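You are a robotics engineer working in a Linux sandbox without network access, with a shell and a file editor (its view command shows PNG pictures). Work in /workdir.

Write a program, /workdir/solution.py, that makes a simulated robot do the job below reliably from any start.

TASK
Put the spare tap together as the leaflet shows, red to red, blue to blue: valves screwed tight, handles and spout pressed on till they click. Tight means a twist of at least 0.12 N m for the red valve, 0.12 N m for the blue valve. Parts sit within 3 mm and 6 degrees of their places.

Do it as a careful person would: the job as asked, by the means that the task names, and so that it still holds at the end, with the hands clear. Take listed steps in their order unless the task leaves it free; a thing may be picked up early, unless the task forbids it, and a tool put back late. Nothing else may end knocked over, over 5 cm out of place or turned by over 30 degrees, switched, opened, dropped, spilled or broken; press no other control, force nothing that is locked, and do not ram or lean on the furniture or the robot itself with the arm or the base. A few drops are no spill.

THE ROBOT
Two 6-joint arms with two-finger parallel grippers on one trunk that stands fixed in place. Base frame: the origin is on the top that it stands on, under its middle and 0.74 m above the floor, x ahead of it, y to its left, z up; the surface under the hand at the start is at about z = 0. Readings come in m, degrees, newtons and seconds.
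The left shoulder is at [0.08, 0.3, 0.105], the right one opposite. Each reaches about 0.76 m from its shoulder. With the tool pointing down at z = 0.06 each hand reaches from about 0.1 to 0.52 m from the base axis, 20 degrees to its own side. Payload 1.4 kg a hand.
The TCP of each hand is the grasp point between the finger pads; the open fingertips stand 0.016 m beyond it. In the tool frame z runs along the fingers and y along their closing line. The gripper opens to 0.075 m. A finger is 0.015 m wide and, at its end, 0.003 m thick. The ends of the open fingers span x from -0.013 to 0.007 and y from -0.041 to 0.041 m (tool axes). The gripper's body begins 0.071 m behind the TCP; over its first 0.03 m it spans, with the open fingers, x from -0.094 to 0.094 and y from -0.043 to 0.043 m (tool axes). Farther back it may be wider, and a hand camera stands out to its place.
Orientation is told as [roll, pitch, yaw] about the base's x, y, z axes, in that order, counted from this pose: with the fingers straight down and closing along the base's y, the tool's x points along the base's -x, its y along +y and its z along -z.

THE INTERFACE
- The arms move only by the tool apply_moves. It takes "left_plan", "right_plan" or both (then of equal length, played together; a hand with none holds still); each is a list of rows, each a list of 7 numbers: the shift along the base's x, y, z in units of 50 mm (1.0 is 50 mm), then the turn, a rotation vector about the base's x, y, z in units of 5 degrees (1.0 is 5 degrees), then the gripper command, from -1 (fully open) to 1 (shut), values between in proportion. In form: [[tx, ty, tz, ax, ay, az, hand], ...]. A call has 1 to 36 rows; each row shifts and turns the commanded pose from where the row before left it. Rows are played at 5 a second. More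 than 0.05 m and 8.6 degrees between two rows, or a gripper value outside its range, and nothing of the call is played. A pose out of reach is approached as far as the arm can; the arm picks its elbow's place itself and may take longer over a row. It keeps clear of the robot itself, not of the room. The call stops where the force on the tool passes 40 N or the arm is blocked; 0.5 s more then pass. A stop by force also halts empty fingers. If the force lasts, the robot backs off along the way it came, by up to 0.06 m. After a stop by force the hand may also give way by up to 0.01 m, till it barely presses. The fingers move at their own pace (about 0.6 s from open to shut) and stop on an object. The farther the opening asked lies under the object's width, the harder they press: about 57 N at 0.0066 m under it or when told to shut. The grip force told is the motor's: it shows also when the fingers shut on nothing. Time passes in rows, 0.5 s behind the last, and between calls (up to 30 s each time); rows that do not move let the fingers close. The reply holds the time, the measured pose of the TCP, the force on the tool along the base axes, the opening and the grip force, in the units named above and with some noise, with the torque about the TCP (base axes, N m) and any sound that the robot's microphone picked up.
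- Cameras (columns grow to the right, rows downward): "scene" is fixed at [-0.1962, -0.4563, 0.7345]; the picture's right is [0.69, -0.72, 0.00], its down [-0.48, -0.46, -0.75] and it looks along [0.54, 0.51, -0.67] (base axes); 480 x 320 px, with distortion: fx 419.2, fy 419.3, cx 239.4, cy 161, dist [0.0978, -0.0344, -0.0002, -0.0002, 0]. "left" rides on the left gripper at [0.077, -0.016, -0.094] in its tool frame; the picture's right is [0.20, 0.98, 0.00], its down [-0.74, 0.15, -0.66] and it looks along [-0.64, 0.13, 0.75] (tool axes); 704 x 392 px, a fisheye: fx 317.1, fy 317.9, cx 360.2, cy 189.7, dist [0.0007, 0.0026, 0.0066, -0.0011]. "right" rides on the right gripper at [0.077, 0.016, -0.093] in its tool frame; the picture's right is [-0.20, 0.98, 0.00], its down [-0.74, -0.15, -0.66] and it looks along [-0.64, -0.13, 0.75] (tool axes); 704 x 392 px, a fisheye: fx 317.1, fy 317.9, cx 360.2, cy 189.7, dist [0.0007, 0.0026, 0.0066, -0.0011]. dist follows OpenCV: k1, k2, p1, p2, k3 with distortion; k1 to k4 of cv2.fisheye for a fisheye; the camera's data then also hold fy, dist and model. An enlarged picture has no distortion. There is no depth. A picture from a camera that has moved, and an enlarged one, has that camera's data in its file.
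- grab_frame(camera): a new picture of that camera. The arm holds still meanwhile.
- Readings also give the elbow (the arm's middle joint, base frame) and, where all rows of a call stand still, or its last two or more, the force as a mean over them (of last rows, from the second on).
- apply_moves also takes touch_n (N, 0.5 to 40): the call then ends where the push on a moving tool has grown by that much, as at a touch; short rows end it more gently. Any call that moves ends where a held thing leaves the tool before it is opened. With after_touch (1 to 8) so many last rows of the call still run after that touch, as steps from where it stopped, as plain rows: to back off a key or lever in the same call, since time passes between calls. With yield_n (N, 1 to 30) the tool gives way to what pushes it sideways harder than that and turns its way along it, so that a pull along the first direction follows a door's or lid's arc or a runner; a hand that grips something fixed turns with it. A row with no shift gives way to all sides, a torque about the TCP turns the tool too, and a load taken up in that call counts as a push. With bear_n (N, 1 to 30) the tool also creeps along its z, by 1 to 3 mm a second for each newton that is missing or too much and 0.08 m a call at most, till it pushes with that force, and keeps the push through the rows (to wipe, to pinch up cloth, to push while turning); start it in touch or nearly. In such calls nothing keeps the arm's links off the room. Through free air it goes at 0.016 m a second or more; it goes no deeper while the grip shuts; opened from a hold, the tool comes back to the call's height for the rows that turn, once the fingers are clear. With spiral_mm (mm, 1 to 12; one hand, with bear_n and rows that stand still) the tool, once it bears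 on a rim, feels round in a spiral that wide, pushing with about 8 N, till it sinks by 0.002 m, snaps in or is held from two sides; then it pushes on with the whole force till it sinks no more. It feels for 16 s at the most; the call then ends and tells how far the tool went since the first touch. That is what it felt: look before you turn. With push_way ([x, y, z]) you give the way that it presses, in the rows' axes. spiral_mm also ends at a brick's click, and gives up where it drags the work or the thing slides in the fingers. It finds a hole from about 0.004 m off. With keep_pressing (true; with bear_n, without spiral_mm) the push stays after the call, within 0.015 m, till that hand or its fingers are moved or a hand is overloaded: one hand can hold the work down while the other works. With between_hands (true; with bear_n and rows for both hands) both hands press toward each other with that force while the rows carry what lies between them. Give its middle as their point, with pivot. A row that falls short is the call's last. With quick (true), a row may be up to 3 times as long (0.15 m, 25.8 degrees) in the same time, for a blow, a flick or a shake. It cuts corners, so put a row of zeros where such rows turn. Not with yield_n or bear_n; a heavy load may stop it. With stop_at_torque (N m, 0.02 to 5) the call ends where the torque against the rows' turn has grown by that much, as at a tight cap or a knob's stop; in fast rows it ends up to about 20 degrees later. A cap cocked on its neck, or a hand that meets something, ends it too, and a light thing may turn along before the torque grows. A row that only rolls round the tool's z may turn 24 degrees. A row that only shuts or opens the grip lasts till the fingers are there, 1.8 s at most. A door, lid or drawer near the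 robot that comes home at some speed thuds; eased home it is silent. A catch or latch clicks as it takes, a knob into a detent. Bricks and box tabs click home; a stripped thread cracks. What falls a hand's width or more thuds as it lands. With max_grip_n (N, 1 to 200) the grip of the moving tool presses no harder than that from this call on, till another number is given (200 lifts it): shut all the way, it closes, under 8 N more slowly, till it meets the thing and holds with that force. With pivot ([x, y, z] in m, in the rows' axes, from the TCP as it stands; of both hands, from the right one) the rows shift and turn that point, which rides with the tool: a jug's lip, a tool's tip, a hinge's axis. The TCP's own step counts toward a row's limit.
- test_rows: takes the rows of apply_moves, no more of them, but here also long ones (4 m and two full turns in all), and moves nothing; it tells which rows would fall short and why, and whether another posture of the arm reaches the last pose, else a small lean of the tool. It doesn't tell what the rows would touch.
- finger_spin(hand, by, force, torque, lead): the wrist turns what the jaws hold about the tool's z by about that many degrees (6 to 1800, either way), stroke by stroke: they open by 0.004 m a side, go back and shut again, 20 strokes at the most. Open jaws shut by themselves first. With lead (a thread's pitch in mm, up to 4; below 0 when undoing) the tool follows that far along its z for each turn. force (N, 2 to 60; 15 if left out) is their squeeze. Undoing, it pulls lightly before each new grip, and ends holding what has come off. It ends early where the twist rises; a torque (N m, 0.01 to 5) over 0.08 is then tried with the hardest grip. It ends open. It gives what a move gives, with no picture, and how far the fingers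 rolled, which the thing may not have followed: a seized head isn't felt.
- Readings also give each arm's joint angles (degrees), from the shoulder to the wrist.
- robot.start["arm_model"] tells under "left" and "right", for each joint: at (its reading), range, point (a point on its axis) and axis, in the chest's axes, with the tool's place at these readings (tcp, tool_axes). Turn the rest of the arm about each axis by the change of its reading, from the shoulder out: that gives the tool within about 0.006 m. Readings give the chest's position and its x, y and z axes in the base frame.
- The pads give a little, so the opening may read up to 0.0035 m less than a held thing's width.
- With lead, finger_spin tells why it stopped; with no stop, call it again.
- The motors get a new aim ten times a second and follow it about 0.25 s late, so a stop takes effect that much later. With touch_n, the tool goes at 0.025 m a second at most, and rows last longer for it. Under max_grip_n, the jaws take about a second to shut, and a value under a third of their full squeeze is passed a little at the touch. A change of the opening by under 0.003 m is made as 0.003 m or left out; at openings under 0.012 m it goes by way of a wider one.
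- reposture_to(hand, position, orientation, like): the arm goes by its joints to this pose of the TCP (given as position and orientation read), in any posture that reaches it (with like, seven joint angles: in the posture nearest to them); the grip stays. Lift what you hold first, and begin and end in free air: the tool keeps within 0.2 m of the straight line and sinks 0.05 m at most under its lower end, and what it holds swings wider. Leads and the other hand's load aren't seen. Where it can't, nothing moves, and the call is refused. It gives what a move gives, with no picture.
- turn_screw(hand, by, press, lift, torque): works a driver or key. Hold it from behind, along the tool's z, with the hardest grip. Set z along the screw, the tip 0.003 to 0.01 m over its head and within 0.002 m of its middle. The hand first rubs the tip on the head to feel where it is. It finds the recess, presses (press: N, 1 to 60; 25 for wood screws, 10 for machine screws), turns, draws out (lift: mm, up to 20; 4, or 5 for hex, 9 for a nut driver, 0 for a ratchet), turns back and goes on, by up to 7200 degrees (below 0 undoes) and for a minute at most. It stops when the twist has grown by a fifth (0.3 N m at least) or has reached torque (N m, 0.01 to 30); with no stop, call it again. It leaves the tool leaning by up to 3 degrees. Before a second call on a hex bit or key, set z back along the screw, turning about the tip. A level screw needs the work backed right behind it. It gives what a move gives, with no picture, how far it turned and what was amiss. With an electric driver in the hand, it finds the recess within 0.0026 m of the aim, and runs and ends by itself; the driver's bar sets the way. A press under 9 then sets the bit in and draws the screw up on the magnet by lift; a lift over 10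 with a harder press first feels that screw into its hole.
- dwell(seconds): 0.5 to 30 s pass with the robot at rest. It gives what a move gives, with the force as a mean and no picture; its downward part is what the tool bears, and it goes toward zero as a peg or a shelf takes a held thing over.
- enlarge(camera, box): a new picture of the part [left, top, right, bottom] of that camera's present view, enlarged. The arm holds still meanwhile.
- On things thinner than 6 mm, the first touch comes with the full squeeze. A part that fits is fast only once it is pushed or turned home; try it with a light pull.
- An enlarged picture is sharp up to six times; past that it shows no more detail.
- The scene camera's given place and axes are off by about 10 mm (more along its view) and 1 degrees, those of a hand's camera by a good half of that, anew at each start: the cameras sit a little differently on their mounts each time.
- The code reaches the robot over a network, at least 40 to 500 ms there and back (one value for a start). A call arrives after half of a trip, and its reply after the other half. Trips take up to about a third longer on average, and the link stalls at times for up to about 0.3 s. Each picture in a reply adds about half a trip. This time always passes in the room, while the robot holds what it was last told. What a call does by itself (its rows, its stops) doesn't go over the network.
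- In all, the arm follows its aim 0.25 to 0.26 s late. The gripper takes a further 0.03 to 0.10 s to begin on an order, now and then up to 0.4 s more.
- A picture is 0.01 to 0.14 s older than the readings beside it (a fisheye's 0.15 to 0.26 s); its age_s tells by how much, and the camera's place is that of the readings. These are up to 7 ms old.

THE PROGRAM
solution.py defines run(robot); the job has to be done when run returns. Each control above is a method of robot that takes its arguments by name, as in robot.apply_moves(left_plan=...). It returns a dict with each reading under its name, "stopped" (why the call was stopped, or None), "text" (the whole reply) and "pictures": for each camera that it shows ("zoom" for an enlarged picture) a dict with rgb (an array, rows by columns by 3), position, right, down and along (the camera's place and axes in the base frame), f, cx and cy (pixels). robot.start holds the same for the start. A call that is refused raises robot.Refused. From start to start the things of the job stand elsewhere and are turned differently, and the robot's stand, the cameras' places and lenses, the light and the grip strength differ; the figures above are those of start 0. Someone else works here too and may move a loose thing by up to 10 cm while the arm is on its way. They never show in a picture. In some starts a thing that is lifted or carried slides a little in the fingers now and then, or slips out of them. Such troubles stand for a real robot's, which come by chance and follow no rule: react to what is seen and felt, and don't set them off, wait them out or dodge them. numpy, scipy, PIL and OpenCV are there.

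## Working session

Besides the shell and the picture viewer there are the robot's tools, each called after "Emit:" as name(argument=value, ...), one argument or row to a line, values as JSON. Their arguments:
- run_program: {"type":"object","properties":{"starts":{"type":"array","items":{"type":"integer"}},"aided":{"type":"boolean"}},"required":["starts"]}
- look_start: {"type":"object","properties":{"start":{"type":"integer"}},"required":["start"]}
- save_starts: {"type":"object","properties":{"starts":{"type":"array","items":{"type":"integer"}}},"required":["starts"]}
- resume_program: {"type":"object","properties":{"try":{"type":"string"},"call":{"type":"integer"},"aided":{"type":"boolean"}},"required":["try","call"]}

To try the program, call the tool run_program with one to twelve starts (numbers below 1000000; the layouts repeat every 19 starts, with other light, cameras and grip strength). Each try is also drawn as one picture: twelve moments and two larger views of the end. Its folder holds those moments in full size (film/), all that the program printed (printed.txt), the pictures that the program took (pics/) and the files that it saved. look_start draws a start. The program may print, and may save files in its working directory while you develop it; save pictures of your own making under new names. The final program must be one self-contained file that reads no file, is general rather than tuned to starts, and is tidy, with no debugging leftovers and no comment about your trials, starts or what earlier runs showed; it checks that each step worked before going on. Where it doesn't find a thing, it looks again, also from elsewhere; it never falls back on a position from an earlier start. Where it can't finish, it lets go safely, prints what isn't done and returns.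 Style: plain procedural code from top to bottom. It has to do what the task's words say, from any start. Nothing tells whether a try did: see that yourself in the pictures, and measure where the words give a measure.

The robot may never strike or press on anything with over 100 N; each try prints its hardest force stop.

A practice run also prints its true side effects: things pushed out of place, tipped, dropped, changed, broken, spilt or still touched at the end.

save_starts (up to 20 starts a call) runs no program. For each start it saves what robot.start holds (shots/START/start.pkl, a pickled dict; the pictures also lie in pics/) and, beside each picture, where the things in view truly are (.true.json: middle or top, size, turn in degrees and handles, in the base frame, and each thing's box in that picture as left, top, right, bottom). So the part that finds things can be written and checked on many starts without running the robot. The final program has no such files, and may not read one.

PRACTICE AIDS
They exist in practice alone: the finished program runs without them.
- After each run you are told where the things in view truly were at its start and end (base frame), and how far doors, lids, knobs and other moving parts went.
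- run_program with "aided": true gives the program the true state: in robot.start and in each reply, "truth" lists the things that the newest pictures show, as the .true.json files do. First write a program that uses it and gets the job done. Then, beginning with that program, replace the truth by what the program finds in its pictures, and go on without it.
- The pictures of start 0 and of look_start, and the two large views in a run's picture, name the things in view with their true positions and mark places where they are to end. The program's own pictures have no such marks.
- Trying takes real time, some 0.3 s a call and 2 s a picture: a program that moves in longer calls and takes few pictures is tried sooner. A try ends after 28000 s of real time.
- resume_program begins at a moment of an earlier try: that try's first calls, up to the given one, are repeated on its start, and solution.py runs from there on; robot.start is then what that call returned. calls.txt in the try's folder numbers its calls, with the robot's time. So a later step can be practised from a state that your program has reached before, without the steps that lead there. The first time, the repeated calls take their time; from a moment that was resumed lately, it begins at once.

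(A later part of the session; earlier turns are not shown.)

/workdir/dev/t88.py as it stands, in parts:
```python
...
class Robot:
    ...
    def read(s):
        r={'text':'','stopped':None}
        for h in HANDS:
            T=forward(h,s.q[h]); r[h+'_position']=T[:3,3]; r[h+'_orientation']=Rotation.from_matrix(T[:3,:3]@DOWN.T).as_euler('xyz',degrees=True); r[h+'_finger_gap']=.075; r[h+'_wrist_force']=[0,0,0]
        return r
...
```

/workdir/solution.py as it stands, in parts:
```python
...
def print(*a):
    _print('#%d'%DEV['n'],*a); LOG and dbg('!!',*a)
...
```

```bash
cd /workdir; cat src/i_steps.py
```

```text
# ---------------------------------------------------------------- measuring a part

COLOURED = {"valve": np.vstack([r * about(2, np.arange(0, 360, 20) * DEG)[..., 0] + [0, 0, z]
                                for r, z in ((0.0093, 0.0033), (0.005, 0), (0.0065, 0.0373))]),
            "handle": 0.004 * about(2, np.arange(0, 360, 30) * DEG)[..., 0] + [0, 0, 0.026]}


def has_its_colour(cam, name, T):
    """False where the coloured places of a part are in sight and have another colour, or where wood shows in place of its chrome."""
    kind = kind_of(name)
    covered = model_mask(cam, KINDS[kind]["model"], T, 0) & ~cam["hidden"]
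    if kind != "valve" and (is_wood(cam) & covered).sum() > 0.5 * covered.sum():
        return False
    if kind not in COLOURED:
        return True
    X = COLOURED[kind][in_sight(KINDS[kind]["model"], COLOURED[kind], apply(inv(T), cam["T"][:3, 3]))]
    uv = project(cam, apply(T, X))
    uv = uv[shows(cam, uv)]
    return len(uv) < 5 or sample(tint(cam, name.split()[0]), uv).mean() > 0.25


def match(job, cam, name, T, axes, spread, reach, rolls=(0,)):
    """The pose of a part that is near T in a picture, and the share of its edges that were found."""
    model, view = KINDS[kind_of(name)]["model"], screened(job, cam, name)
    sight = unit(axes[:3, 3] - cam["T"][:3, 3])
    tries = []
    for depths in ((0, -4, 4), (-2, 2, -7, 7)):
        tries += [refit(view, model, T @ flat(0, 0, turn * DEG), axes, spread, reach, sight * depth * MM) for turn in rolls for depth in depths]
        fitted, quality, _ = max(tries, key=lambda found: found[1])
        if quality > 0.5 or quality < 0.2:
            break
    show(view, model, fitted, quality, T, axes)
    return fitted, quality * (name == job["arms"][cam["hand"]]["load"] or has_its_colour(cam, name, fitted))


SURE = 0.33


def measure(job, cam, name, T, axes, spread, reach, sure=SURE):
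    """The pose of a part that is near T, from a picture and an enlargement of it, or None if it isn't there."""
    kind = kind_of(name)
    fitted, quality = match(job, cam, name, T, axes, spread, reach, KINDS[kind]["rolls"])
    if quality < sure:
        return None
    zoom = look_closer(job, cam, KINDS[kind]["model"], fitted)
    sight = unit(middle_of(name, fitted) - cam["T"][:3, 3])
    deeper = (middle_of(name, fitted) - middle_of(name, T)) @ sight
    starts = [fitted] + [shifted(fitted, -deeper * sight)] * int(abs(deeper) > 0.005)
    fitted, quality = max((match(job, zoom, name, start, start @ inv(T) @ axes, np.array(spread) * 0.6, 16) for start in starts),
                          key=lambda found: found[1])
    return spun_as(kind, fitted, T) if quality > sure else None


def spun_as(kind, fitted, T):
    """A fitted pose; that of a round part is spun about its axis as T is."""
    return frame(fitted[:3, 3], swing(T[:3, 2], fitted[:3, 2]) @ T[:3, :3]) if kind in ("valve", "shroud") else fitted


LEEWAY = {"valve": (3, 4, 4, 8, 4, 12), "shroud": (4, 4, 3, 1, 1, 8), "handle": (4, 4, 3, 1, 1, 8), "spout": (4, 4, 3, 1.5, 1.5, 8)}


def measuring_axes(name, T):
    return T @ MIDDLES["valve"] if kind_of(name) == "valve" else frame(middle_of(name, T))


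def measure_loose(job, cam, name, T, unsure=1.0):
    """Notes where a part is if it is near T, and tells whether it is."""
    T = measure(job, cam, name, T, measuring_axes(name, T), np.array(LEEWAY[kind_of(name)]) * unsure, 24, 0.4 if name == "spout" else SURE)
    if T is not None:
        sight = middle_of(name, T) - cam["T"][:3, 3]
        too_deep = max(-0.002 - lowest_point("spout", T), 0) if name == "spout" else 0
        job["parts"][name] = shifted(T, too_deep * sight / sight[2])
    return T is not None


def swung(job, cam, tool, held):
    """A held spout may have swung about the fingers' closing line: gives the pose that agrees best with a picture."""
    pads, tried = frame([0, 0, 0.005]), []
    for angle in (0, -12, 12, -24, 24, -36, 36):
        T = tool @ pads @ frame(R=about(1, angle * DEG)) @ inv(pads) @ held
        tried.append((match(job, cam, "spout", T, T, (4, 4, 4, 3, 3, 3), 20)[1] - 0.04 * (angle != 0), T))
        if tried[-1][0] > 0.46:
            break
    return max(tried, key=lambda pair: pair[0])[1]


def sees_held(job, arm, cam):
    """Notes how a hand holds its load, and tells whether the picture shows that."""
    name = arm["load"]
    if arm["gap"] < 0.003:
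        raise Trouble(f"the {name} has slipped from the fingers")
    T = swung(job, cam, cam["tool"], arm["held"]) if name == "spout" else cam["tool"] @ arm["held"]
    y, z = cam["tool"][:3, 1], T[:3, 2]
    x = unit(np.cross(y, z)) if abs(y @ z) < 0.7 else T[:3, 0]
    axes = frame(cam["tool"][:3, 3], np.c_[x, np.cross(z, x), z])
    if kind_of(name) == "handle":
        T = frame(T[:3, 3], axes[:3, :3] @ about(2, -45 * DEG))
    T = measure(job, cam, name, T, axes, (4, 1.5, 4, 2, 8, 12), 24)
    if T is not None:
        arm["held"] = inv(cam["tool"]) @ T
    return T is not None


def measure_held(job, arm, cam):
    if not sees_held(job, arm, cam):
        raise Unsure(f"the {arm['load']} sits awry in the fingers")


# ---------------------------------------------------------------- keeping track of the parts

SURVEY = ((8, -14, 96, 84, -42, -77), (-5, -14, 90, 72, 45, 105), (22, -30, 100, 80, 35, 110), (-20, -35, 98, 82, 35, 108),
          (-88, -37, 94, 82, 12, 111), PARKED)


def sweep(job, outward):
    """Pictures of both hands' cameras from the survey's postures, the arms turned outward by some degrees."""
    arms, cams = job["arms"].values(), []
    for heading, *others in SURVEY:
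        posture = (heading - outward, *others)
        reply = play(job, {arm["hand"]: between(arm["q"], mirrored(arm["hand"], posture), 2 * DEG)[1:] for arm in arms}, rest=1)
        if reply["stopped"]:
            raise Trouble(f"the arms were stopped while looking round: {reply['stopped']}")
        cams += [look(job, arm) for arm in arms]
    return cams


def survey(job):
    """Lifts both hands, looks the table over, and finds the tap and everything round it."""
    arms = job["arms"].values()
    starts = {arm["hand"]: forward(arm["hand"], arm["q"]) for arm in arms}
    lifted = {hand: np.array([raised(T, 0.02), frame(T[:3, 3] * [1, 1, 0] + [-0.01, 0, 0.27], about(1, -33 * DEG) @ DOWN)])
              for hand, T in starts.items()}
    play(job, {hand: inverse(hand, T) for hand, T in lifted.items()})
    cams = sweep(job, 0)
    for arm in arms:
        arm["mount"] = camera_mount(arm["hand"], [{**cam, "T": arm["mount"], "hidden": cam["blind"]} for cam in cams if cam["hand"] == arm["hand"]])
    try:
        find_tap(job, [aim_camera(job, cam) for cam in cams])
    except Trouble:
        cams = sweep(job, 14)
        find_tap(job, cams)
    job["things"]["leaflet"] = find_leaflet(cams)
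    for cam in cams:
        mark_taken(job, cam)
    note_holder(job, cams)
    quality, kit = find_board(job, cams, FILTER_BLOCK)
    if quality > 0.5:
        job["things"]["kit"] = flat(*kit[:2, 3], wrap(yaw_of(kit), np.pi))
    for kind in FINDERS:
        for found in agreed(job, cams, kind):
            names = [f"{colour} {kind}" for colour in COLOURS if found["colour"] in (colour, None)]
            names = [name for name in names if name not in job["parts"]]
            if names:
                job["parts"][names[0]] = found["T"]


def look_round(job, postures):
    """Pictures of both hands' cameras from those of some postures high over the table for which there is room."""
    cams = []
    for hand, posture in product(HANDS, postures):
        arm, q = make_way(job, hand), mirrored(hand, posture)
        if clearance(arm, q, hand_balls(hand, OPEN), obstacles(job, hand)) > 0.02:
            arm["opening"] = OPEN
            travel(job, arm, q)
            cams.append(look(job, arm))
    return cams


def note_holder(job, cams):
    """Finds the holder anew, and the spout in it."""
    before = job["things"].pop("holder", None)
    holder = find_holder(job, cams, before)
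    if holder is not None and "spout" not in job["on_tap"]:
        spout, quality = find_spout(cams, holder)
        if quality > 0.58 or "spout" not in job["parts"] or sticks_in(before, job["parts"]["spout"]) and "spout" not in job["fallen"]:
            job["parts"]["spout"] = spout
            holder = min(flipped(holder), key=lambda T: apart(T @ SPOUT_HOLE, spout))
    if holder is not None or before is not None:
        job["things"]["holder"] = before if holder is None else holder


def leads(job, cams, name):
    """Poses at which the pictures suggest that a part may be, the likeliest first."""
    kind = kind_of(name)
    if kind == "spout":
        note_holder(job, cams)
        poses = raised(seat(job["tap"], name), 0.002) @ turns(10)
        views = [screened(job, cam, name) for cam in cams if shows(cam, project(cam, apply(poses[0], SPOUT_LINE[:3]))).all()]
        in_socket, quality = spout_among(views, poses, 8)
        dbg("in socket?", quality)
        return [in_socket] * int(quality > 0.45) + ([job["parts"][name]] if name in job["parts"] else [])
    others = [T for other, T in job["parts"].items() if other != name and kind_of(other) == kind]
    return [found["T"] for found in agreed(job, cams, kind)
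            if found["colour"] in (name.split()[0], None) and all(apart(found["T"], T) > 0.025 for T in others)][:3]


def plainly_in_view(job, cam, name, model, T):
    return apart(cam["T"], T) < 0.35 and len(edges_in(screened(job, cam, name), model, T)[0]) > 0.8 * len(
        edges_in({**cam, "hidden": np.zeros_like(cam["hidden"])}, model, T)[0]) and in_view(cam, model, T) > 0.6


def holder_stays(job, cam, but):
    """False where a picture shows that the holder has moved; from close by, its pose and that of the spout in it are set right."""
    holder, view = job["things"].get("holder"), screened(job, cam, "holder")
    if holder is None or len(edges_in(view, HOLDER, holder)[0]) < 90:
        return True
    T, quality, _ = refit(view, HOLDER, holder, holder, (6, 6, 3, 1, 1, 3), 20)
    show(view, HOLDER, T, quality, holder, holder)
    if quality > 0.5 and apart(cam["T"], holder) < 0.33:
        job["things"]["holder"] = on_table(T) if stands(T) else T
        if but != "spout" and "spout" in job["parts"] and sticks_in(holder, job["parts"]["spout"]):
            job["parts"]["spout"] = job["things"]["holder"] @ inv(holder) @ job["parts"]["spout"]
    return quality > 0.4


def follows(job, cam, name):
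    """Notes where a picture shows a loose part that isn't at work, and tells whether it does."""
    kind = kind_of(name)
    for lead in [job["parts"][name]] if name == "spout" else last_seen_or_leads(job, cam, name):
        fitted, quality = match(job, cam, name, lead, measuring_axes(name, lead), LEEWAY[kind], 16)
        if quality > SURE:
            job["parts"][name] = fitted if name == "spout" else shifted(lead, ((fitted - lead) @ MIDDLES[kind])[:3, 3] * [1, 1, 0])
            return True
    return False


def check_neighbours(job, cam, but):
    """Follows the holder and the other loose parts in a picture, since they may have been moved; looks round if a big one has."""
    in_order = holder_stays(job, cam, but)
    for name, T in list(job["parts"].items()):
        if name != but and name not in job["on_tap"] and plainly_in_view(job, cam, name, KINDS[kind_of(name)]["model"], T):
            in_order &= follows(job, cam, name) or name != "spout"
    if not in_order and but != "spout":
        note_holder(job, look_round(job, SURVEY))


def last_seen_or_leads(job, cam, name):
    if name in job["parts"]:
        yield job["parts"][name]
    yield from leads(job, [cam], name)


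def hover(job, name, point, unlike=()):
    """A picture of a part at a point from close by, taken by the hand that sees it better."""
    distance = 0.28 if name == "spout" else 0.2 - 0.02 * (point[2] > 0.06)
    views = {hand: viewpoint(job["arms"][hand], point, distance, obstacles(job, hand), unlike) for hand in HANDS}
    hand = max(HANDS, key=lambda hand: views[hand][1])
    if views[hand][1] < -4:
        raise Trouble("no camera gets near enough")
    arm = make_way(job, hand)
    arm["opening"] = OPEN
    travel(job, arm, views[hand][0])
    cam = look(job, arm)
    sight_tap(job, cam)
    return cam


def unexplained_edges(job, cam, name):
    """The picture with all known things but one part hidden, except for the boards' tops, and its pixels that lie on an edge."""
    solids = screened(job, cam, name)["screen"]
    boxes = [solid for solid in solids if solid["kind"] == "box"]
    known = model_mask(cam, boxes, np.eye(4), 6)
    for solid in boxes:
        known &= ~hull_mask(cam, apply(solid["T"], (solid["half"] - [0.005, 0.005, 0]) * list(product((-1, 1), (-1, 1), [1]))))
    known |= cam["hidden"] | cam["taken"] | model_mask(cam, [solid for solid in solids if solid["kind"] != "box"], np.eye(4), 5)
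    F = cv2.GaussianBlur(cam["features"], (0, 0), 0.8)
    return {**cam, "hidden": known}, np.hypot(norm(cv2.Sobel(F, -1, 1, 0), axis=2), norm(cv2.Sobel(F, -1, 0, 1), axis=2)) > 0.36


def busy_places(job, cams, name):
    """Points on the table round which the pictures show many edges that no known thing accounts for, the busiest first."""
    cell, radius, busy, seen = 0.002, KINDS[kind_of(name)]["radius"], 0, 0
    for cam in cams:
        view, edges = unexplained_edges(job, cam, name)
        (on_edge, X), (in_picture, _) = (from_above(view, image, 0.014, cell) for image in (edges, np.ones(edges.shape)))
        busy, seen = busy + on_edge, seen + in_picture
    share = cv2.blur(busy / np.maximum(seen, 1), (5, 5))
    share, places = cv2.GaussianBlur(share * (share > 0.4), (0, 0), 0.55 * radius / cell), []
    while share.max() > 0.04:
        places.append(X[np.unravel_index(share.argmax(), share.shape)])
        share[norm(X - places[-1], axis=-1) < 1.5 * radius] = 0
    blocks = scenery(job, name)
    return [p for p in places if room_to(blocks, p[None] + 0.02 * UP, 0.0) > 0]


def resting_guesses(job, cam, name, point):
    """For each way in which a small part can rest near a point, the poses that agree best with a picture."""
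    kind, view = kind_of(name), screened(job, cam, name)
    radius = KINDS[kind]["radius"]
    reach = int(0.8 * radius * cam["f"][0] / norm(point - cam["T"][:3, 3]))
    levels = (0, 0.023) if room_to(fixtures(job), point[None], 0.0) < radius / 2 else (0,)
    for (tilt, spin), level in product(KINDS[kind]["rests"], levels):
        rest, tried = raised(resting(kind, tilt, spin), level), []
        height = middle_of(name, rest)[2]
        for yaw in np.arange(0, 360, 10) * DEG:
            T = flat(*on_level(cam, project(cam, point), height)[:2], yaw) @ rest
            score, slid = slide(view, KINDS[kind]["model"], T, reach)
            tried.append((score, shifted(T, on_level(cam, project(cam, middle_of(name, slid)), height) - middle_of(name, T))))
        yield from (T for _, T in sorted(tried, key=lambda pair: -pair[0])[:3])
< truncated lines 302-594 >
...glide(job, arm, shifted(tool_of(arm), 2 * way), 0.05, 2, bear_n=force, push_way=downward(arm))
    dbg("   raked", arm["force"], (tool_of(arm) - job["parts"][name] @ plan["tool"])[:3, 3] / MM)
    glide(job, arm, backed(tool_of(arm), 0.03), 0.3, 2)
    job["parts"][name] = freed
    if kind_of(name) != "valve":
        job["fallen"].add(name)
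    return True


# ---------------------------------------------------------------- putting a part on the tap

def tap_in(job, cam):
    """The tap as this picture shows it or, where too little of it shows, as the earlier ones did."""
    tap = sight_tap(job, cam)
    return job["tap"] if tap is None else tap


def sight_place(job, arm, place, helper=None):
    """Measures the held part, and gives its place on the tap as the hand's camera sees it; a helper may look at a spout from aside."""
    cam = look(job, arm)
    tap = tap_in(job, cam)
    if helper is not None and arm["gap"] > 0.003:
        from_camera, aside = inv(cam["T"]) @ tap, look(job, helper)
        sighted = tap_in(job, aside)
        tap = aim_camera(job, cam)["T"] @ from_camera
        aside["T"] = tap @ inv(sighted) @ aside["T"]
        T = swung(job, aside, cam["tool"], arm["held"])
        starts = T, match(job, aside, "spout", T, T, (3, 3, 3, 2, 2, 2), 16)[0]
        views = [screened(job, view, "spout") for view in (cam, aside, {**look_closer(job, aside, SPOUT, starts[1]), "T": aside["T"]})]
        T, quality, _ = max((fit(views, SPOUT, T, [0.003] * 3 + [2 * DEG] * 3, (7, 5, 3.5, 2.5, 1.5, 1.1)) for T in starts), key=lambda found: found[1])
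        show(views[2], SPOUT, T, quality, cam["tool"] @ arm["held"], cam["tool"] @ arm["held"])
        show(views[0], SPOUT, T, quality, cam["tool"] @ arm["held"], cam["tool"] @ arm["held"])
        if quality > 0.4:
            arm["held"] = inv(cam["tool"]) @ T
            return tap @ place
    measure_held(job, arm, cam)
    return tap @ place


def line_up(job, arm, place, height, helper=None):
    """Brings the held part to a height over its place on the tap, and gives that place as the hand's camera sees it.

    The joints' play makes small steps overshoot, so the later ones are cut short."""
    for step in range(6):
        seen = sight_place(job, arm, place, helper)
        miss = untwist(inv(raised(seen, height)) @ tool_of(arm) @ arm["held"])
        dbg("miss", miss * SC)
        if norm(miss[:2]) < 0.0009 and abs(miss[2]) < 0.002 and norm(miss[3:]) < 2 * DEG:
            return seen
        if norm(miss[:2]) > 0.003 and miss[2] < 0.004:
            settle_at(job, arm, raised(seen, height + 0.006) @ inv(arm["held"]), 0.002)
        if step > 1 and norm(miss[:2]) < 0.0035 and norm(miss[3:]) < 2.5 * DEG:
            shift_load(job, arm, 0.65 * (raised(seen, height) - tool_of(arm) @ arm["held"])[:3, 3])
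        else:
            settle_load(job, arm, raised(seen, height))
    if norm(miss[:2]) > 0.0035 or norm(miss[3:]) > 4 * DEG:
        raise Unsure(f"the {arm['load']} can't be lined up with its place")
    return seen


def height_over(arm, place):
    dbg("   at", untwist(inv(place) @ tool_of(arm) @ arm["held"]) * SC)
    return (tool_of(arm) @ arm["held"] - place)[2, 3]


def press_home(job, arm):
    """Pushes straight down harder and harder till the held part is heard to click home, then eases off."""
    pushed = 0
    while arm["load"] not in job["clicked"] and pushed < 40 and arm["force"][2] < 27:
        if bear_down(job, arm, 3)["stopped"]:
            return
        pushed += 3
        dbg("   push", pushed, arm["force"])
    bear_down(job, arm, min(5 - pushed, 0))
    dbg("   eased", arm["force"])


def onlooker(job, arm, point):
    """The other arm, brought to where its camera sees a point under the held part from aside; None where it has no room."""
    helper, name = job["arms"][other_hand(arm["hand"])], arm["load"]
    lowered = raised(tool_of(arm) @ arm["held"], -KINDS[kind_of(name)]["way_in"])
    blocks = obstacles(job, helper["hand"], None, arm["q"]) + part_blocks(kind_of(name), lowered)
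    views = [viewpoint(helper, point, distance, blocks, tilts=(30, 40, 50, 60, 70)) for distance in (0.24, 0.3, 0.37)]
    q, merit = max(views, key=lambda view: view[1])
    dbg("onlooker", [round(view[1], 2) for view in views])
    if merit < -4:
        return None
    helper["opening"] = OPEN
    travel(job, helper, q)
    return helper


def goes_into_socket(job, arm, place):
    """Lets a spout that is held by the fingertips down in small steps, and tells whether it has gone into its socket.

    Held so, its spigot is out of the hand's own view, so the other hand looks on."""
    helper = onlooker(job, arm, (job["tap"] @ place)[:3, 3] + 0.02 * UP)
    seen = line_up(job, arm, place, 0.0275, helper)
    mark(job, "lined_lying", hand=arm["hand"], seen=seen, place=place)
    for _ in range(8):
        shift_load(job, arm, [*(seen - tool_of(arm) @ arm["held"])[:2, 3], -0.002])
        dbg("   step", untwist(inv(seen) @ tool_of(arm) @ arm["held"]) * SC)
    for options in ({}, {"spiral_mm": 3}):
        press(job, arm, 4, 10, **options)
        off = inv(sight_place(job, arm, place, helper)) @ tool_of(arm) @ arm["held"]
        dbg("socket", untwist(off) * SC)
        if off[2, 3] < 0.011 and norm(off[:2, 3]) < 0.005:
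            return True
    return False


def sinks(job, arm, place):
    """Lets the held part down onto its place, feeling for the way in if need be, and tells whether it has gone in."""
    name = arm["load"]
    for mouth in KINDS[kind_of(name)]["mouths"]:
        seen = line_up(job, arm, place, mouth + 0.0035)
    mark(job, "lined_" + name.replace(" ", "_"), hand=arm["hand"], seen=seen, place=place)
    rim = mouth - 0.005
    press(job, arm, 4, 16)
    if height_over(arm, seen) > rim:
        press(job, arm, 8, 10, spiral_mm=4)
    if arm["gap"] < 0.003:
        raise Trouble(f"the {name} has slipped from the fingers")
    return height_over(arm, seen) < rim


def finish_seating(job, arm, place):
    name = arm["load"]
    if kind_of(name) in ("handle", "spout"):
        cam = look(job, arm)
        seen = tap_in(job, cam) @ place
        sees_held(job, arm, cam)
        T = tool_of(arm) @ arm["held"]
        dbg("   sunk", untwist(inv(seen) @ T) * SC)
        square = frame(T[:3, 3], seen[:3, :3]) if name == "spout" else T @ flat(0, 0, -yaw_of(inv(seen) @ T))
        glide(job, arm, square @ inv(arm["held"]), 0.3, 2)
        press_home(job, arm)
    job["on_tap"].add(name)
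    let_go(job, arm, raised(job["tap"] @ place, THREAD * (kind_of(name) == "valve")))


def put_on(job, arm):
    name = arm["load"]
    kind, way_in = kind_of(name), KINDS[kind_of(name)]["way_in"] + 0.004
    job["clicked"].discard(name)
    for attempt in range(3):
        seats = seats_for(job, name, attempt > 0 or arm["held"][2, 2] > -0.82)
        score = seat_ease(arm, kind, as_held(arm), seats, obstacles(job, arm["hand"], name))[:, 0]
        pose = handiest(arm, seats, score - turn_to_go(job, name, seats))
        place = inv(job["tap"]) @ pose
        travel(job, make_way(job, arm["hand"]), motor_posture(arm, raised(pose, way_in) @ inv(arm["held"])))
        mark(job, "over_" + name.replace(" ", "_"), hand=arm["hand"], place=place)
        try:
            if name == "spout" and len(seats) > 1:
                if goes_into_socket(job, arm, place):
                    return let_go(job, arm, raised(job["tap"] @ place, 0.003))
            elif sinks(job, arm, place):
                return finish_seating(job, arm, place)
        except Unsure as trouble:
            print(f"{name}: {trouble}")
        shift_load(job, arm, UP * (way_in - height_over(arm, job["tap"] @ place)))
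    raise Trouble(f"the {name} doesn't go onto its place")


def off_its_seat(job, cam, name):
    """How far a part on the tap is from its seat: shift and turn in the seat's axes."""
    tap, seats = tap_in(job, cam), seat(job["tap"], name) @ KINDS[kind_of(name)]["seat_turns"]
    place = tap @ inv(job["tap"]) @ min(seats, key=lambda T: abs(yaw_of(inv(T) @ job["parts"][name])))
    for height in (0, 0.008):
        T = measure(job, cam, name, raised(place, height), raised(place, height), (2, 2, 4, 2, 2, 12), 12)
        if T is not None:
            dbg("seat", name, untwist(inv(place) @ T) * SC)
            job["parts"][name] = job["tap"] @ inv(tap) @ T
            return untwist(inv(place) @ T)
    job["on_tap"].discard(name)
    raise Trouble(f"the {name} isn't on the tap")


TIGHT = 0.35


def screw_tight(job, name):
    """Turns a valve down stroke by stroke with a light grip, then with a hard one till the wrist bears the twist."""
    plan = plan_strokes(job, name)
    dbg({k: v for k, v in plan.items() if k != "tool"}, plan["tool"][:3, 2])
    arm = make_way(job, plan["hand"])
    tap, left, twist_borne = job["tap"], THREAD, 0.0

    def tool(turn, height):
        return seat(tap, name) @ flat(0, 0, -np.asarray(turn), height) @ plan["tool"]

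    def turned():
        return wrap(-yaw_of(inv(seat(tap, name)) @ tool_of(arm) @ inv(plan["tool"])) - 1.0) + 1.0

    def roll(to, sink, pace, **options):
        return follow(job, arm, tool(np.linspace(turned(), to, 40), np.linspace(left, left - sink, 40)), pace, **options)

    set_opening(job, arm, 0.05)
    travel(job, arm, motor_posture(arm, tool(0, left) @ frame(plan["way"])))
    for _ in range(2):
        cam = look(job, arm)
        tap = tap_in(job, cam)
        settle_at(job, arm, tool(0, left), 0.001)
    for _ in range(int(1.7 * THREAD / PITCH * 2 * np.pi / plan["span"])):
        set_opening(job, arm, 0.0, max_grip_n=18)
        if not 0.018 < arm["gap"] < 0.03:
            break
        reply = roll(plan["span"], 0.001, 1.0, stop_at_torque=0.12)
        left = max(left - PITCH * turned() / (2 * np.pi), 0)
        dbg("stroke", arm["gap"], round(turned() / DEG), round(left / MM, 1), arm["force"])
        if reply["stopped"]:
            set_opening(job, arm, 0.0, max_grip_n=200)
            while twist_borne < TIGHT and turned() < plan["span"] + SPARE_TURN - 5 * DEG:
                twist_borne = roll(turned() + 3 * DEG, 0, 0.5, rest=2)[arm["hand"] + "_torque"][2]
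                dbg("twist", twist_borne, arm["gap"], round(turned() / DEG), arm["force"])
        set_opening(job, arm, 0.04)
        roll(0, 0, 1.0)
        if twist_borne >= TIGHT:
            break
        settle_at(job, arm, tool(0, left), 0.0015)
    set_opening(job, arm, 0.05)
    glide(job, arm, tool(0, THREAD) @ frame(plan["way"]), 0.3, 2)
    off = off_its_seat(job, look(job, arm), name)
    job["parts"][name] = seat(job["tap"], name)
    if twist_borne < TIGHT or off[2] > 0.0025:
        raise Trouble(f"the {name} isn't tight yet")


def sits_right(job, name):
    kind = kind_of(name)
    cam = hover(job, name, middle_of(name, job["parts"][name]))
    off = off_its_seat(job, cam, name)
    down = abs(off[2]) < 0.003 if kind == "shroud" else name in job["clicked"] and abs(off[2]) < 0.007
    return down and np.abs(off[:2]).max() < 0.005 and np.abs(off[3:]).max() < 4.5 * DEG


# ---------------------------------------------------------------- the job

def note_slip(job, arm):
    """A part that has left the fingers is looked for under the hand: on its seat, or on the table."""
    name, arm["load"] = arm["load"], None
    T, place = tool_of(arm) @ arm["held"], seat(job["tap"], name)
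    if norm((T - place)[:2, 3]) < 0.02:
        job["parts"][name] = flat(*place[:2, 3], yaw_of(T), place[2, 3] + 0.005)
    else:
        job["parts"][name] = shifted(job["parts"][name], (T - job["parts"][name])[:3, 3] * [1, 1, 0])
    job["fallen"].add(name)


def free_hands(job):
    """After trouble: puts down what a hand still holds, and opens the fingers."""
    for arm in job["arms"].values():
        if arm["load"] is not None and arm["gap"] < 0.003:
            note_slip(job, arm)
        if arm["load"] is not None:
            name = make_way(job, arm["hand"])["load"]
            spots, costs = releases(kind_of(name), job["parts"][name], free_spots(job, name))
            score = pick_ease(arm, as_held(arm), spots, obstacles(job, arm["hand"], name), -0.006)[:, 0]
            put_down(job, arm, handiest(arm, spots, score - np.minimum(costs, 2.5)))


def bring(job, name):
    """Brings a part onto the tap, by way of other spots if it has to."""
    for _ in range(8):
        locate(job, name)
        T, kind = job["parts"][name], kind_of(name)
        if kind == "valve" and in_place(job, name):
            return job["on_tap"].add(name)
        plan = plan_transfer(job, name)
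        dbg("score", plan["score"])
        if plan["score"] < 0.2 and makes_room(job, name, plan["score"]):
            continue
        job["doubts"].append((name, T))
        if plan["score"] < -6:
            raise Trouble(f"no hand can get at the {name}")
        only_turned = loose_in_socket(job, name) or name == "spout" and stands(T) and not plan["to_seat"]
        dbg(name, {k: v for k, v in plan.items() if np.ndim(v) == 0}, plan["tool"][2, :3], plan["end"][:3, 3])
        arm = grip(job, name, plan)
        job["doubts"].clear()
        if only_turned:
            turn_in_hole(job, arm, plan["end"])
            if plan["to_seat"]:
                return finish_seating(job, arm, inv(job["tap"]) @ plan["end"])
            let_go(job, arm, tool_of(arm) @ arm["held"])
            continue
        if props_holder(job, name):
            slide_out(job, arm)
        if name == "spout" and stands(T) and T[2, 3] < 0.05:
            draw_out(job, arm)
            lift(job, arm, 0.0)
        else:
            lift(job, arm, KINDS[kind]["way_in"] if stands(T) and T[2, 3] > 0.05 else LIFT)
        if plan["to_seat"]:
            put_on(job, arm)
        else:
            put_down(job, arm, plan["end"])
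        if name in job["on_tap"]:
            return
    raise Trouble(f"no spot suits the {name}")


def fit_part(job, name):
    """Tries till a part is on the tap as it should be, and tells whether it is."""
    job["at_work"], tries_left, troubled = name, 12, False
    while tries_left > 0:
        tries_left -= 1
        try:
            free_hands(job)
            if troubled and name not in job["fallen"] | job["on_tap"]:
                note_holder(job, look_round(job, SURVEY))
            if name not in job["on_tap"]:
                bring(job, name)
            mark(job, "on_" + name.replace(" ", "_"))
            if kind_of(name) == "valve":
                screw_tight(job, name)
                return True
            if sits_right(job, name):
                return True
            job["on_tap"].discard(name)
            print(f"{name}: it doesn't sit right yet")
        except Trouble as trouble:
            tries_left, troubled = tries_left - 4 * isinstance(trouble, Lost), True
            print(f"{name}: {trouble}")
    return False


ORDER = [f"{colour} {kind}" for kind in ("valve", "shroud", "handle") for colour in COLOURS] + ["spout"]
```

```bash
cd /workdir; cat src/j_run.py; cat dev/final.sh; cp solution.py dev/dev_build_056.py; bash dev/final.sh; wc solution.py; python3 -m pyflakes solution.py 2>&1 | head -30; grep -nE "dbg|show\(|mark\(" solution.py | head
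```

```text
def clear_hands(job):
    """Lets go of everything and takes both hands out of the way."""
    for step in [free_hands] + [lambda job, hand=hand: make_way(job, hand) for hand in HANDS]:
        try:
            step(job)
        except Trouble as trouble:
            print(trouble)


def run(robot):
    job, to_do = new_job(robot), list(ORDER)
    try:
        survey(job)
    except Trouble as trouble:
        print(f"nothing is done: {trouble}")
        return
    while to_do and fit_part(job, to_do[0]):
        to_do.pop(0)
    clear_hands(job)
    print("not done: " + ", ".join(to_do) if to_do else "the tap is put together")
#!/bin/bash
# the final solution.py: src without the development lines
cd /workdir; cat src/*.py | grep -v -E '^\s*(show|mark|dbg)\(' | cat -s > /tmp/fin.py
python3 - <<'P'
import re
s=open('/tmp/fin.py').read()
s=re.sub(r'\n+(?=def |class |# -{20})','\n\n\n',s)
s=re.sub(r'(?m)^(# -{20}.*)\n+',r'\1\n\n',s)
s=re.sub(r'(?m)^(def .*\n(?:(?:    .*)?\n)*?    .*\n)\n(?=[A-Z#])',r'\1\n\n',s)
open('/workdir/solution.py','w').write(s)
P
python3 -c "import solution"; python3 -m pyflakes solution.py 2>/dev/null; wc solution.py
  2753  18220 134031 solution.py
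  2753  18220 134031 solution.py
python3.13: No module named pyflakes
```

```bash
cd /workdir; sed -n 300,596p src/i_steps.py
```

```text
            tried.append((score, shifted(T, on_level(cam, project(cam, middle_of(name, slid)), height) - middle_of(name, T))))
        yield from (T for _, T in sorted(tried, key=lambda pair: -pair[0])[:3])


def spout_guesses(cams, point):
    """A fallen spout may lean on things anyhow: breeds poses whose middle line runs along bundles of edges and ends in brass."""
    line = np.vstack([np.linspace([0, 0, -0.018], [0, 0, 0.07], 9), SPOUT_LINE[1:]]) - MIDDLES["spout"][:3, 3]
    ways, spigot = unit(np.gradient(line, axis=0)), np.where(np.arange(len(line)) < 2, 1, -1)
    fields = [cv2.GaussianBlur(np.dstack([edge_field(cam, 1.0), tint(cam, "brass")]), (0, 0), 4) for cam in cams]

    def fitness(poses):
        score = 0
        for cam, field in zip(cams, fields):
            uv, n = with_normals(cam, poses, line, ways)
            xx, xy, brass = np.moveaxis(sample(field, uv), -1, 0)
            agreement = xx * (n[..., 0] ** 2 - n[..., 1] ** 2) + xy * 2 * n[..., 0] * n[..., 1] + brass * spigot
            score += np.where(shows(cam, uv), agreement, 0.15).mean(1)
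        return score

    for tilt, spin in KINDS["spout"]["rests"]:
        poses = frame(point, about(2, CHANCE.random(12000) * 2 * np.pi) @ resting("spout", tilt, spin)[:3, :3])
        yield from breed(poses, line, (0.006, 0.04), fitness) @ inv(MIDDLES["spout"])


def trust(job, name, T):
    """A sighting counts the less, the oftener the part couldn't be taken when it seemed to lie like that."""
    return 0.87 ** sum(other == name and norm(middle_of(name, T) - middle_of(name, pose)) < 0.025 and T[:3, 2] @ pose[:3, 2] > 0.9
                       for other, pose in job["doubts"])


def likeliest(job, cams, zooms, name, guesses):
    """Fits a part to pictures from each of these poses; gives the best fit's quality and pose."""
    kind, found = kind_of(name), []
    views, zooms = ([screened(job, cam, name) for cam in some_cams] for some_cams in (cams, zooms))
    for T in guesses:
        axes, tilt = frame(middle_of(name, T)), (8 if kind == "spout" else 3) * DEG
        model = placed(KINDS[kind]["model"], inv(axes) @ T)
        fitted = fit(views, model, axes, [0.006] * 3 + [tilt, tilt, 8 * DEG], (7, 5, 3.5, 2.5))[0]
        quality = np.mean([fit([zoom], model, fitted, [0.002] * 3 + [DEG] * 3, (7, 5, 3.5, 2.5, 1.5))[1] for zoom in zooms])
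        T = spun_as(kind, fitted @ inv(axes) @ T, T)
        found.append((quality * trust(job, name, T) * all(has_its_colour(cam, name, T) for cam in cams), T))
    quality, T = max(found, key=lambda pair: pair[0])
    show(zooms[0], KINDS[kind]["model"], T, quality, T, T)
    dbg("likeliest", name, np.round(sorted(q for q, _ in found)[::-1][:12], 2), middle_of(name, T) / MM, T[2, :3])
    return quality, T


def recognise(job, cam, name, point, hunches):
    """How surely a part lies anyhow near a point, and its pose, from this picture and one from another side."""
    kind = kind_of(name)
    round_about = [box((0, 0, 0), [0.9 * KINDS[kind]["radius"] / MM] * 3)], frame(point)
    zoom = look_closer(job, cam, *round_about)
    second = hover(job, name, point, [cam["T"][:3, 3]])
    cams, zooms = [aim_camera(job, cam), second], [aim_camera(job, zoom), look_closer(job, second, *round_about)]
    guesses = spout_guesses(cams, point) if kind == "spout" else (T for cam in cams for T in resting_guesses(job, cam, name, point))
    quality, T = likeliest(job, cams, zooms, name, hunches + list(guesses))
    return quality, raised(T, -lowest_point(kind, T)) if lowest_point(kind, T) < 0.003 else T


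def search_near(job, cam, name, point):
    """How surely a part is near a point, as it was last seen or in any other way, and its pose."""
    kind = kind_of(name)
    near = 0.04 + KINDS[kind]["radius"]
    hunches = [T for T in last_seen_or_leads(job, cam, name) if norm(middle_of(name, T) - point) < near]
    if hunches and name not in job["fallen"] and not props_holder(job, name):
        best = max(hunches, key=lambda T: match(job, cam, name, T, measuring_axes(name, T), LEEWAY[kind], 24, KINDS[kind]["rolls"])[1])
        if (name != "spout" or in_view(cam, SPOUT, best) > 0.75) and measure_loose(job, cam, name, best, 1.5):
            return 0.65 * trust(job, name, job["parts"][name]), job["parts"][name]
    centres = [middle_of(name, T) for T in hunches if T[2, 3] > 0.05 or props_holder(job, name)] + busy_places(job, [cam], name)
    centres = sorted(centres, key=lambda p: norm(p - point))[:1] + [middle_of(name, T) for T in hunches[1:]]
    centres = [p for p in centres if norm(p - point) < near]
    return recognise(job, cam, name, centres[0], hunches) if centres else (0.0, None)


def locate(job, name):
    """Finds a part from close by: where it was last seen, near there, or wherever a new survey shows something.

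    The more places have been searched, the less clear the best sighting so far has to be."""
    def likely_places(cams, count):
        for p in [middle_of(name, T) for T in leads(job, cams, name)] + busy_places(job, cams, name)[:count]:
            if all(norm((p - other)[:2]) > 0.025 for other in searched + places):
                places.append(p)

    places = [middle_of(name, job["parts"][name])] if name in job["parts"] else []
    searched, rounds, best = [], [SURVEY, OUTSKIRTS], (0.0, None)
    for _ in range(16):
        while rounds and not places:
            likely_places(look_round(job, rounds.pop(0)), 5)
        if not places:
            break
        searched.append(places.pop(0))
        try:
            cam = hover(job, name, searched[-1])
            best = max(best, search_near(job, cam, name, searched[-1]), key=lambda sighting: sighting[0])
            if best[0] > max(0.46 - 0.025 * len(searched), 0.34):
                job["parts"][name] = best[1]
                job["fallen"].discard(name)
                return check_neighbours(job, aim_camera(job, cam), name)
            likely_places([cam], 2 * (len(searched) < 3))
        except Trouble as trouble:
            searched.pop()
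            print(f"{name}: {trouble}")
    raise Lost(f"the {name} is nowhere to be seen")


OUTSKIRTS = ((-57, -9, 80, 62, 17, 115), (-110, -40, 112, 82, 45, 90))


# ---------------------------------------------------------------- taking a part and putting it down

def come_up(job, arm, name, grasp, distances):
    """Looks at a part and brings the hand nearer to a grasp on it, once for each of these distances."""
    for distance in distances:
        if not measure_loose(job, look(job, arm), name, job["parts"][name]):
            raise Trouble(f"the {name} isn't where it was")
        settle_at(job, arm, backed(job["parts"][name] @ grasp, distance))


def grip(job, name, plan):
    """Comes up to a part and shuts the fingers on it."""
    arm = make_way(job, plan["hand"])
    grasp = inv(job["parts"][name]) @ plan["start"] @ plan["tool"]
    stand_off = backed(job["parts"][name] @ grasp, STAND_OFF)
    arm["failed"].append(job["parts"][name] @ grasp)
    set_opening(job, arm, plan["opening"])
    travel(job, arm, motor_posture(arm, stand_off))
    try:
        come_up(job, arm, name, grasp, (0.018, 0.0))
        set_opening(job, arm, 0.0, max_grip_n=200)
        dbg("gap", arm["gap"], plan["width"], arm["force"])
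        if abs(arm["gap"] - plan["width"]) > min(0.0065, plan["width"] / 2):
            raise Trouble(f"the fingers missed the {name}")
    except Trouble:
        set_opening(job, arm, plan["opening"])
        glide(job, arm, stand_off, rest=2)
        raise
    arm.update(load=name, held=inv(plan["tool"]), failed=[])
    return arm


def lift(job, arm, height):
    glide(job, arm, raised(tool_of(arm), height), 0.3, 2)
    measure_held(job, arm, look(job, arm))


def holder_rise(job, cam, hole, height):
    """How far the holder has come up with the spout, which is lifted out of its hole by that height."""
    view, body = screened(job, cam, "holder"), frame([0.07, 0, -0.027])
    fits = [refit(view, HOLDER, T @ body, T, (3, 3, 3, 2, 2, 5), 12)
            for T in (hole @ frame([0, 0, rise], about(1, rise / 0.17)) for rise in np.linspace(0, height, 4))]
    dbg("holder rise", [(round(f[1], 2), round((f[0] @ inv(body))[2, 3] / MM - 27)) for f in fits])
    rises = [((T @ inv(body))[2, 3] - 0.027, quality) for T, quality, _ in fits]
    return max(rises, key=lambda pair: pair[1] + 0.08 * (pair[0] < 0.008))[0]


def draw_out(job, arm):
    """Eases the spout out of its hole, leaning toward the holder's far end: else the holder jams on the spigot and comes along."""
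    measure_held(job, arm, look(job, arm))
    spout = tool_of(arm) @ arm["held"]
    along = np.arctan2(*(job["things"]["holder"] - spout)[1::-1, 3])
    hole = flat(*apply(spout, [0, 0, -0.008])[:2], along, 0.027)
    upright = frame([0, 0, 0.008]) @ inv(hole) @ flat(*hole[:2, 3], yaw_of(spout), spout[2, 3]) @ inv(arm["held"])
    height = 0.0
    for sideways in (0, 2, -2, 3.5, -3.5, 0):
        leaning_tool = hole @ frame([0, 0, -0.008], about(0, sideways * DEG) @ about(1, 2.5 * DEG)) @ upright
        rise = 0.0
        while rise < 0.008:
            if height > 0.03:
                return
            for step in np.arange(0, 0.0181, 0.003):
                glide(job, arm, raised(leaning_tool, height + step), 0.2, 2)
            height += step
            rise = holder_rise(job, look(job, arm), hole, height)
        height = max(height - rise, 0)
        glide(job, arm, raised(leaning_tool, height), 0.2, 2)
    let_go(job, arm, spout)
    raise Trouble("the spout sticks in its holder")


def follow_holder(job, cam, guesses):
    """Notes the pose of the toppled holder, which is near one of these."""
    view = screened(job, cam, "holder")
    fits = [refit(view, HOLDER, T, T @ SPOUT_HOLE, (2, 4, 4, 2, 4, 1), 12) for T in guesses]
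    T, quality, _ = max(fits, key=lambda found: found[1])
    show(view, HOLDER, T, quality, guesses[0], guesses[0] @ SPOUT_HOLE)
    job["things"]["holder"] = T if quality > 0.4 else guesses[0]
    return job["things"]["holder"]


def slide_out(job, arm):
    """Frees the spout from a holder that stands on end and leans on it: stands that up straight, then eases the spigot out level.

    The spigot goes up and down a little on its way, so that the holder keeps finding its feet."""
    cam = look(job, arm)
    measure_held(job, arm, cam)
    holder, tool = follow_holder(job, cam, [job["things"]["holder"]]), tool_of(arm)
    spout = tool @ arm["held"]
    foot = flat(*apply(holder, [-0.1, 0, 0.027])[:2], np.arctan2(holder[1, 2], holder[0, 2]))

    def tipped(angle):
        return foot @ frame(R=about(1, angle)) @ inv(foot)

    straight = tipped(np.arcsin(holder[2, 2])) @ holder
    righted = tipped(np.linspace(0, np.arcsin(spout[2, 2]) + 1 * DEG, 20)) @ tool
    dbg("slide", holder[2, 2] / DEG, spout[2, 2] / DEG, untwist(inv(holder @ SPOUT_HOLE) @ spout) * SC, (righted[-1] @ arm["held"])[2, 3] / MM)
    follow(job, arm, righted, 0.05, 2)
    pulled = 0.0
    for _ in range(8):
        settle_at(job, arm, shifted(righted[-1], pulled * foot[:3, 0]))
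        cam = look(job, arm)
        measure_held(job, arm, cam)
        holder = follow_holder(job, cam, [shifted(tipped(lean * DEG) @ straight, drag * foot[:3, 0]) for lean in (0, 5) for drag in (0, pulled / 2)])
        out = apply(inv(holder @ SPOUT_HOLE), (tool_of(arm) @ arm["held"])[:3, 3])
        dbg("   out", pulled / MM, out / MM, "lean", holder[2, 2] / DEG, "drag", (inv(foot) @ holder)[0, 3] / MM)
        if out[2] > 0.029:
            return
        for k in range(4):
            pulled += 0.0015
            glide(job, arm, shifted(righted[-1], pulled * foot[:3, 0] + UP * 0.0012 * (-1) ** k), 0.1, 1)
    raise Trouble("the spout sticks in its holder")


def let_go(job, arm, pose):
    job["parts"][arm["load"]], arm["load"] = pose, None
    set_opening(job, arm, arm["gap"] + 0.016)
    glide(job, arm, backed(tool_of(arm), 0.035), 0.3, 2)


def put_down(job, arm, pose):
    """Sets the held part down, or lets it go just over the table where it is to tip onto its feet."""
    name = arm["load"]
    spigot = 0.023 * (name == "spout" and stands(pose))
    tips = "releases" in KINDS[kind_of(name)] and (pose[2, 2] < 0.99 or pose[2, 3] > 0.005)
    travel(job, arm, motor_posture(arm, raised(pose, 0.035) @ inv(arm["held"])))
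    if sees_held(job, arm, look(job, arm)) or tips:
        settle_at(job, arm, raised(pose, 0.001 if tips else spigot + 0.007) @ inv(arm["held"]), 0.0015)
    if tips:
        job["fallen"].add(name)
    else:
        press(job, arm, 2, int(height_over(arm, pose) / 0.003) + 7)
    if spigot and height_over(arm, pose) > 0.012:
        press(job, arm, 4, 10, spiral_mm=6)
    dbg("put down", untwist(inv(pose) @ tool_of(arm) @ arm["held"]) * SC)
    let_go(job, arm, pose)


def turn_in_hole(job, arm, pose):
    """Turns the held spout, which stands in its holder or socket, till it points as a pose does."""
    sees_held(job, arm, look(job, arm))
    spout = tool_of(arm) @ arm["held"]
    angles = np.linspace(0, wrap(yaw_of(pose) - yaw_of(spout)), 30)
    follow(job, arm, flat(*spout[:2, 3], angles) @ inv(flat(*spout[:2, 3])) @ tool_of(arm), 0.5, 2)


def turns_spout_aside(job, name, freed):
    """Turns the spout in its holder if that makes more room for taking a part from a pose, and tells whether it did."""
    if name == "spout" or "spout" not in job["parts"] or not stands(job["parts"]["spout"]) or apart(job["parts"]["spout"], freed) > 0.25:
        return False
    locate(job, "spout")
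    spots = free_spots(job, "spout")
    spots = spots[np.round(wrap(yaw_of(spots) - yaw_of(spots[0])) / DEG) % 30 == 0]
    gains = np.array([outlook(job, name, {name: freed, "spout": T}) for T in spots])
    gains -= gains[0]
    dbg("aside", np.round(wrap(yaw_of(spots) - yaw_of(spots[0])) / DEG), gains)
    plan = plan_moving(job, "spout", spots[gains > 0.6], gains.max() - gains[gains > 0.6], KINDS["spout"]["grasps"])
    dbg("aside", plan["score"], plan.get("hand"), yaw_of(plan["end"]) / DEG if "end" in plan else None)
    if plan["score"] < -0.3:
        return False
    arm = grip(job, "spout", plan)
    turn_in_hole(job, arm, plan["end"])
    let_go(job, arm, tool_of(arm) @ arm["held"])
    return True


def makes_room(job, name, score):
    """Improves on a cramped part's poor score by turning the spout aside or drawing the part out of its corner; tells whether it did."""
    way = way_out(job, name, 0.025 if score > -3 else 0.1) * (score < -1.5 or lies_to_roll(name, job["parts"][name]))
    freed = shifted(job["parts"][name], way)
    if turns_spout_aside(job, name, freed):
        return True
    if not way.any() or score > -2 and outlook(job, name, {name: freed}) < score + 0.4:
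        return False
    plan = plan_drawing(job, name, way)
    dbg("rake", plan["score"], plan["hand"], way, (job["parts"][name] @ plan["tool"])[:3, 2])
    if plan["score"] <= max(score, -3):
        return False
    arm = make_way(job, plan["hand"])
    set_opening(job, arm, 0.0)
    travel(job, arm, motor_posture(arm, backed(job["parts"][name] @ plan["tool"], STAND_OFF)))
    come_up(job, arm, name, plan["tool"], (0.028, 0.016))
    settle_at(job, arm, raised(job["parts"][name] @ plan["tool"], 0.009))
    force = 2 if lies_to_roll(name, job["parts"][name]) and abs(unit(way) @ job["parts"][name][:3, 2]) < 0.3 else 6
    press(job, arm, force, 4 + force)
    dbg("   pressed", arm["force"], (tool_of(arm) - job["parts"][name] @ plan["tool"])[:3, 3] / MM)
    glide(job, arm, shifted(tool_of(arm), 2 * way), 0.05, 2, bear_n=force, push_way=downward(arm))
    dbg("   raked", arm["force"], (tool_of(arm) - job["parts"][name] @ plan["tool"])[:3, 3] / MM)
    glide(job, arm, backed(tool_of(arm), 0.03), 0.3, 2)
```

```bash
cd /workdir; cat > dev/unused.py <<'P'
import ast,sys,collections,builtins
src=open('/workdir/solution.py').read(); t=ast.parse(src)
loads=collections.Counter(n.id for n in ast.walk(t) if isinstance(n,ast.Name) and isinstance(n.ctx,ast.Load))
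tops=[]
for n in t.body:
    if isinstance(n,(ast.FunctionDef,ast.ClassDef)): tops.append(n.name)
    elif isinstance(n,ast.Assign):
        for x in n.targets:
            tops+=[m.id for m in ast.walk(x) if isinstance(m,ast.Name) and isinstance(m.ctx,ast.Store)]
    elif isinstance(n,(ast.Import,ast.ImportFrom)): tops+=[a.asname or a.name for a in n.names]
print('unused top',[x for x in tops if not loads[x]])
print('dups',[x for x,c in collections.Counter(tops).items() if c>1])
for f in t.body:
    if isinstance(f,ast.FunctionDef):
        st={n.id for n in ast.walk(f) if isinstance(n,ast.Name) and isinstance(n.ctx,ast.Store)}|{a.arg for g in ast.walk(f) if isinstance(g,(ast.FunctionDef,ast.Lambda)) for a in g.args.args+g.args.kwonlyargs+[x for x in (g.args.vararg,g.args.kwarg) if x]}|{g.name for g in ast.walk(f) if isinstance(g,ast.FunctionDef) and g is not f}|{g.name for g in ast.walk(f) if isinstance(g,ast.ExceptHandler) and g.name}
        ld={n.id for n in ast.walk(f) if isinstance(n,ast.Name) and isinstance(n.ctx,ast.Load)}
        u=[x for x in st-ld if x!='_']
        und=[x for x in ld-st-set(tops) if not hasattr(builtins,x)]
        if u or und: print(f.name,'unused',u,'undefined',und)
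P
python3 dev/unused.py; grep -n "#" solution.py | grep -v -- "------" | head -30; grep -n "print(" solution.py; grep -nE "open\(|pickle|imwrite|truth" solution.py; awk 'length>150' solution.py | wc -l
```

```text
unused top ['run']
dups []
shrouds_in unused ['T'] undefined []
507:# Joints: heading, shoulder, elbow, wrist pitch, wrist sway, roll.
564:# Balls (x, y, z, radius in mm) that fill a finger, y from its pad, and the rest of the hand.
623:# The robot doesn't let a hand come nearer than this to the arms' feet and to the camera's pole.
726:# An arm's errors: joint zeros (6), sag per N m (4), play in the joints (1), seat of the hand (6).
1315:# The tap's board is fixed in the room: the wall is this far behind it; the sill and the pane are this far to its right, and this high.
2243:            print(f"{name}: {trouble}")
2571:            print(f"{name}: {trouble}")
2724:            print(f"{name}: it doesn't sit right yet")
2727:            print(f"{name}: {trouble}")
2740:            print(trouble)
2748:        print(f"nothing is done: {trouble}")
2753:    print("not done: " + ", ".join(to_do) if to_do else "the tap is put together")
4
```

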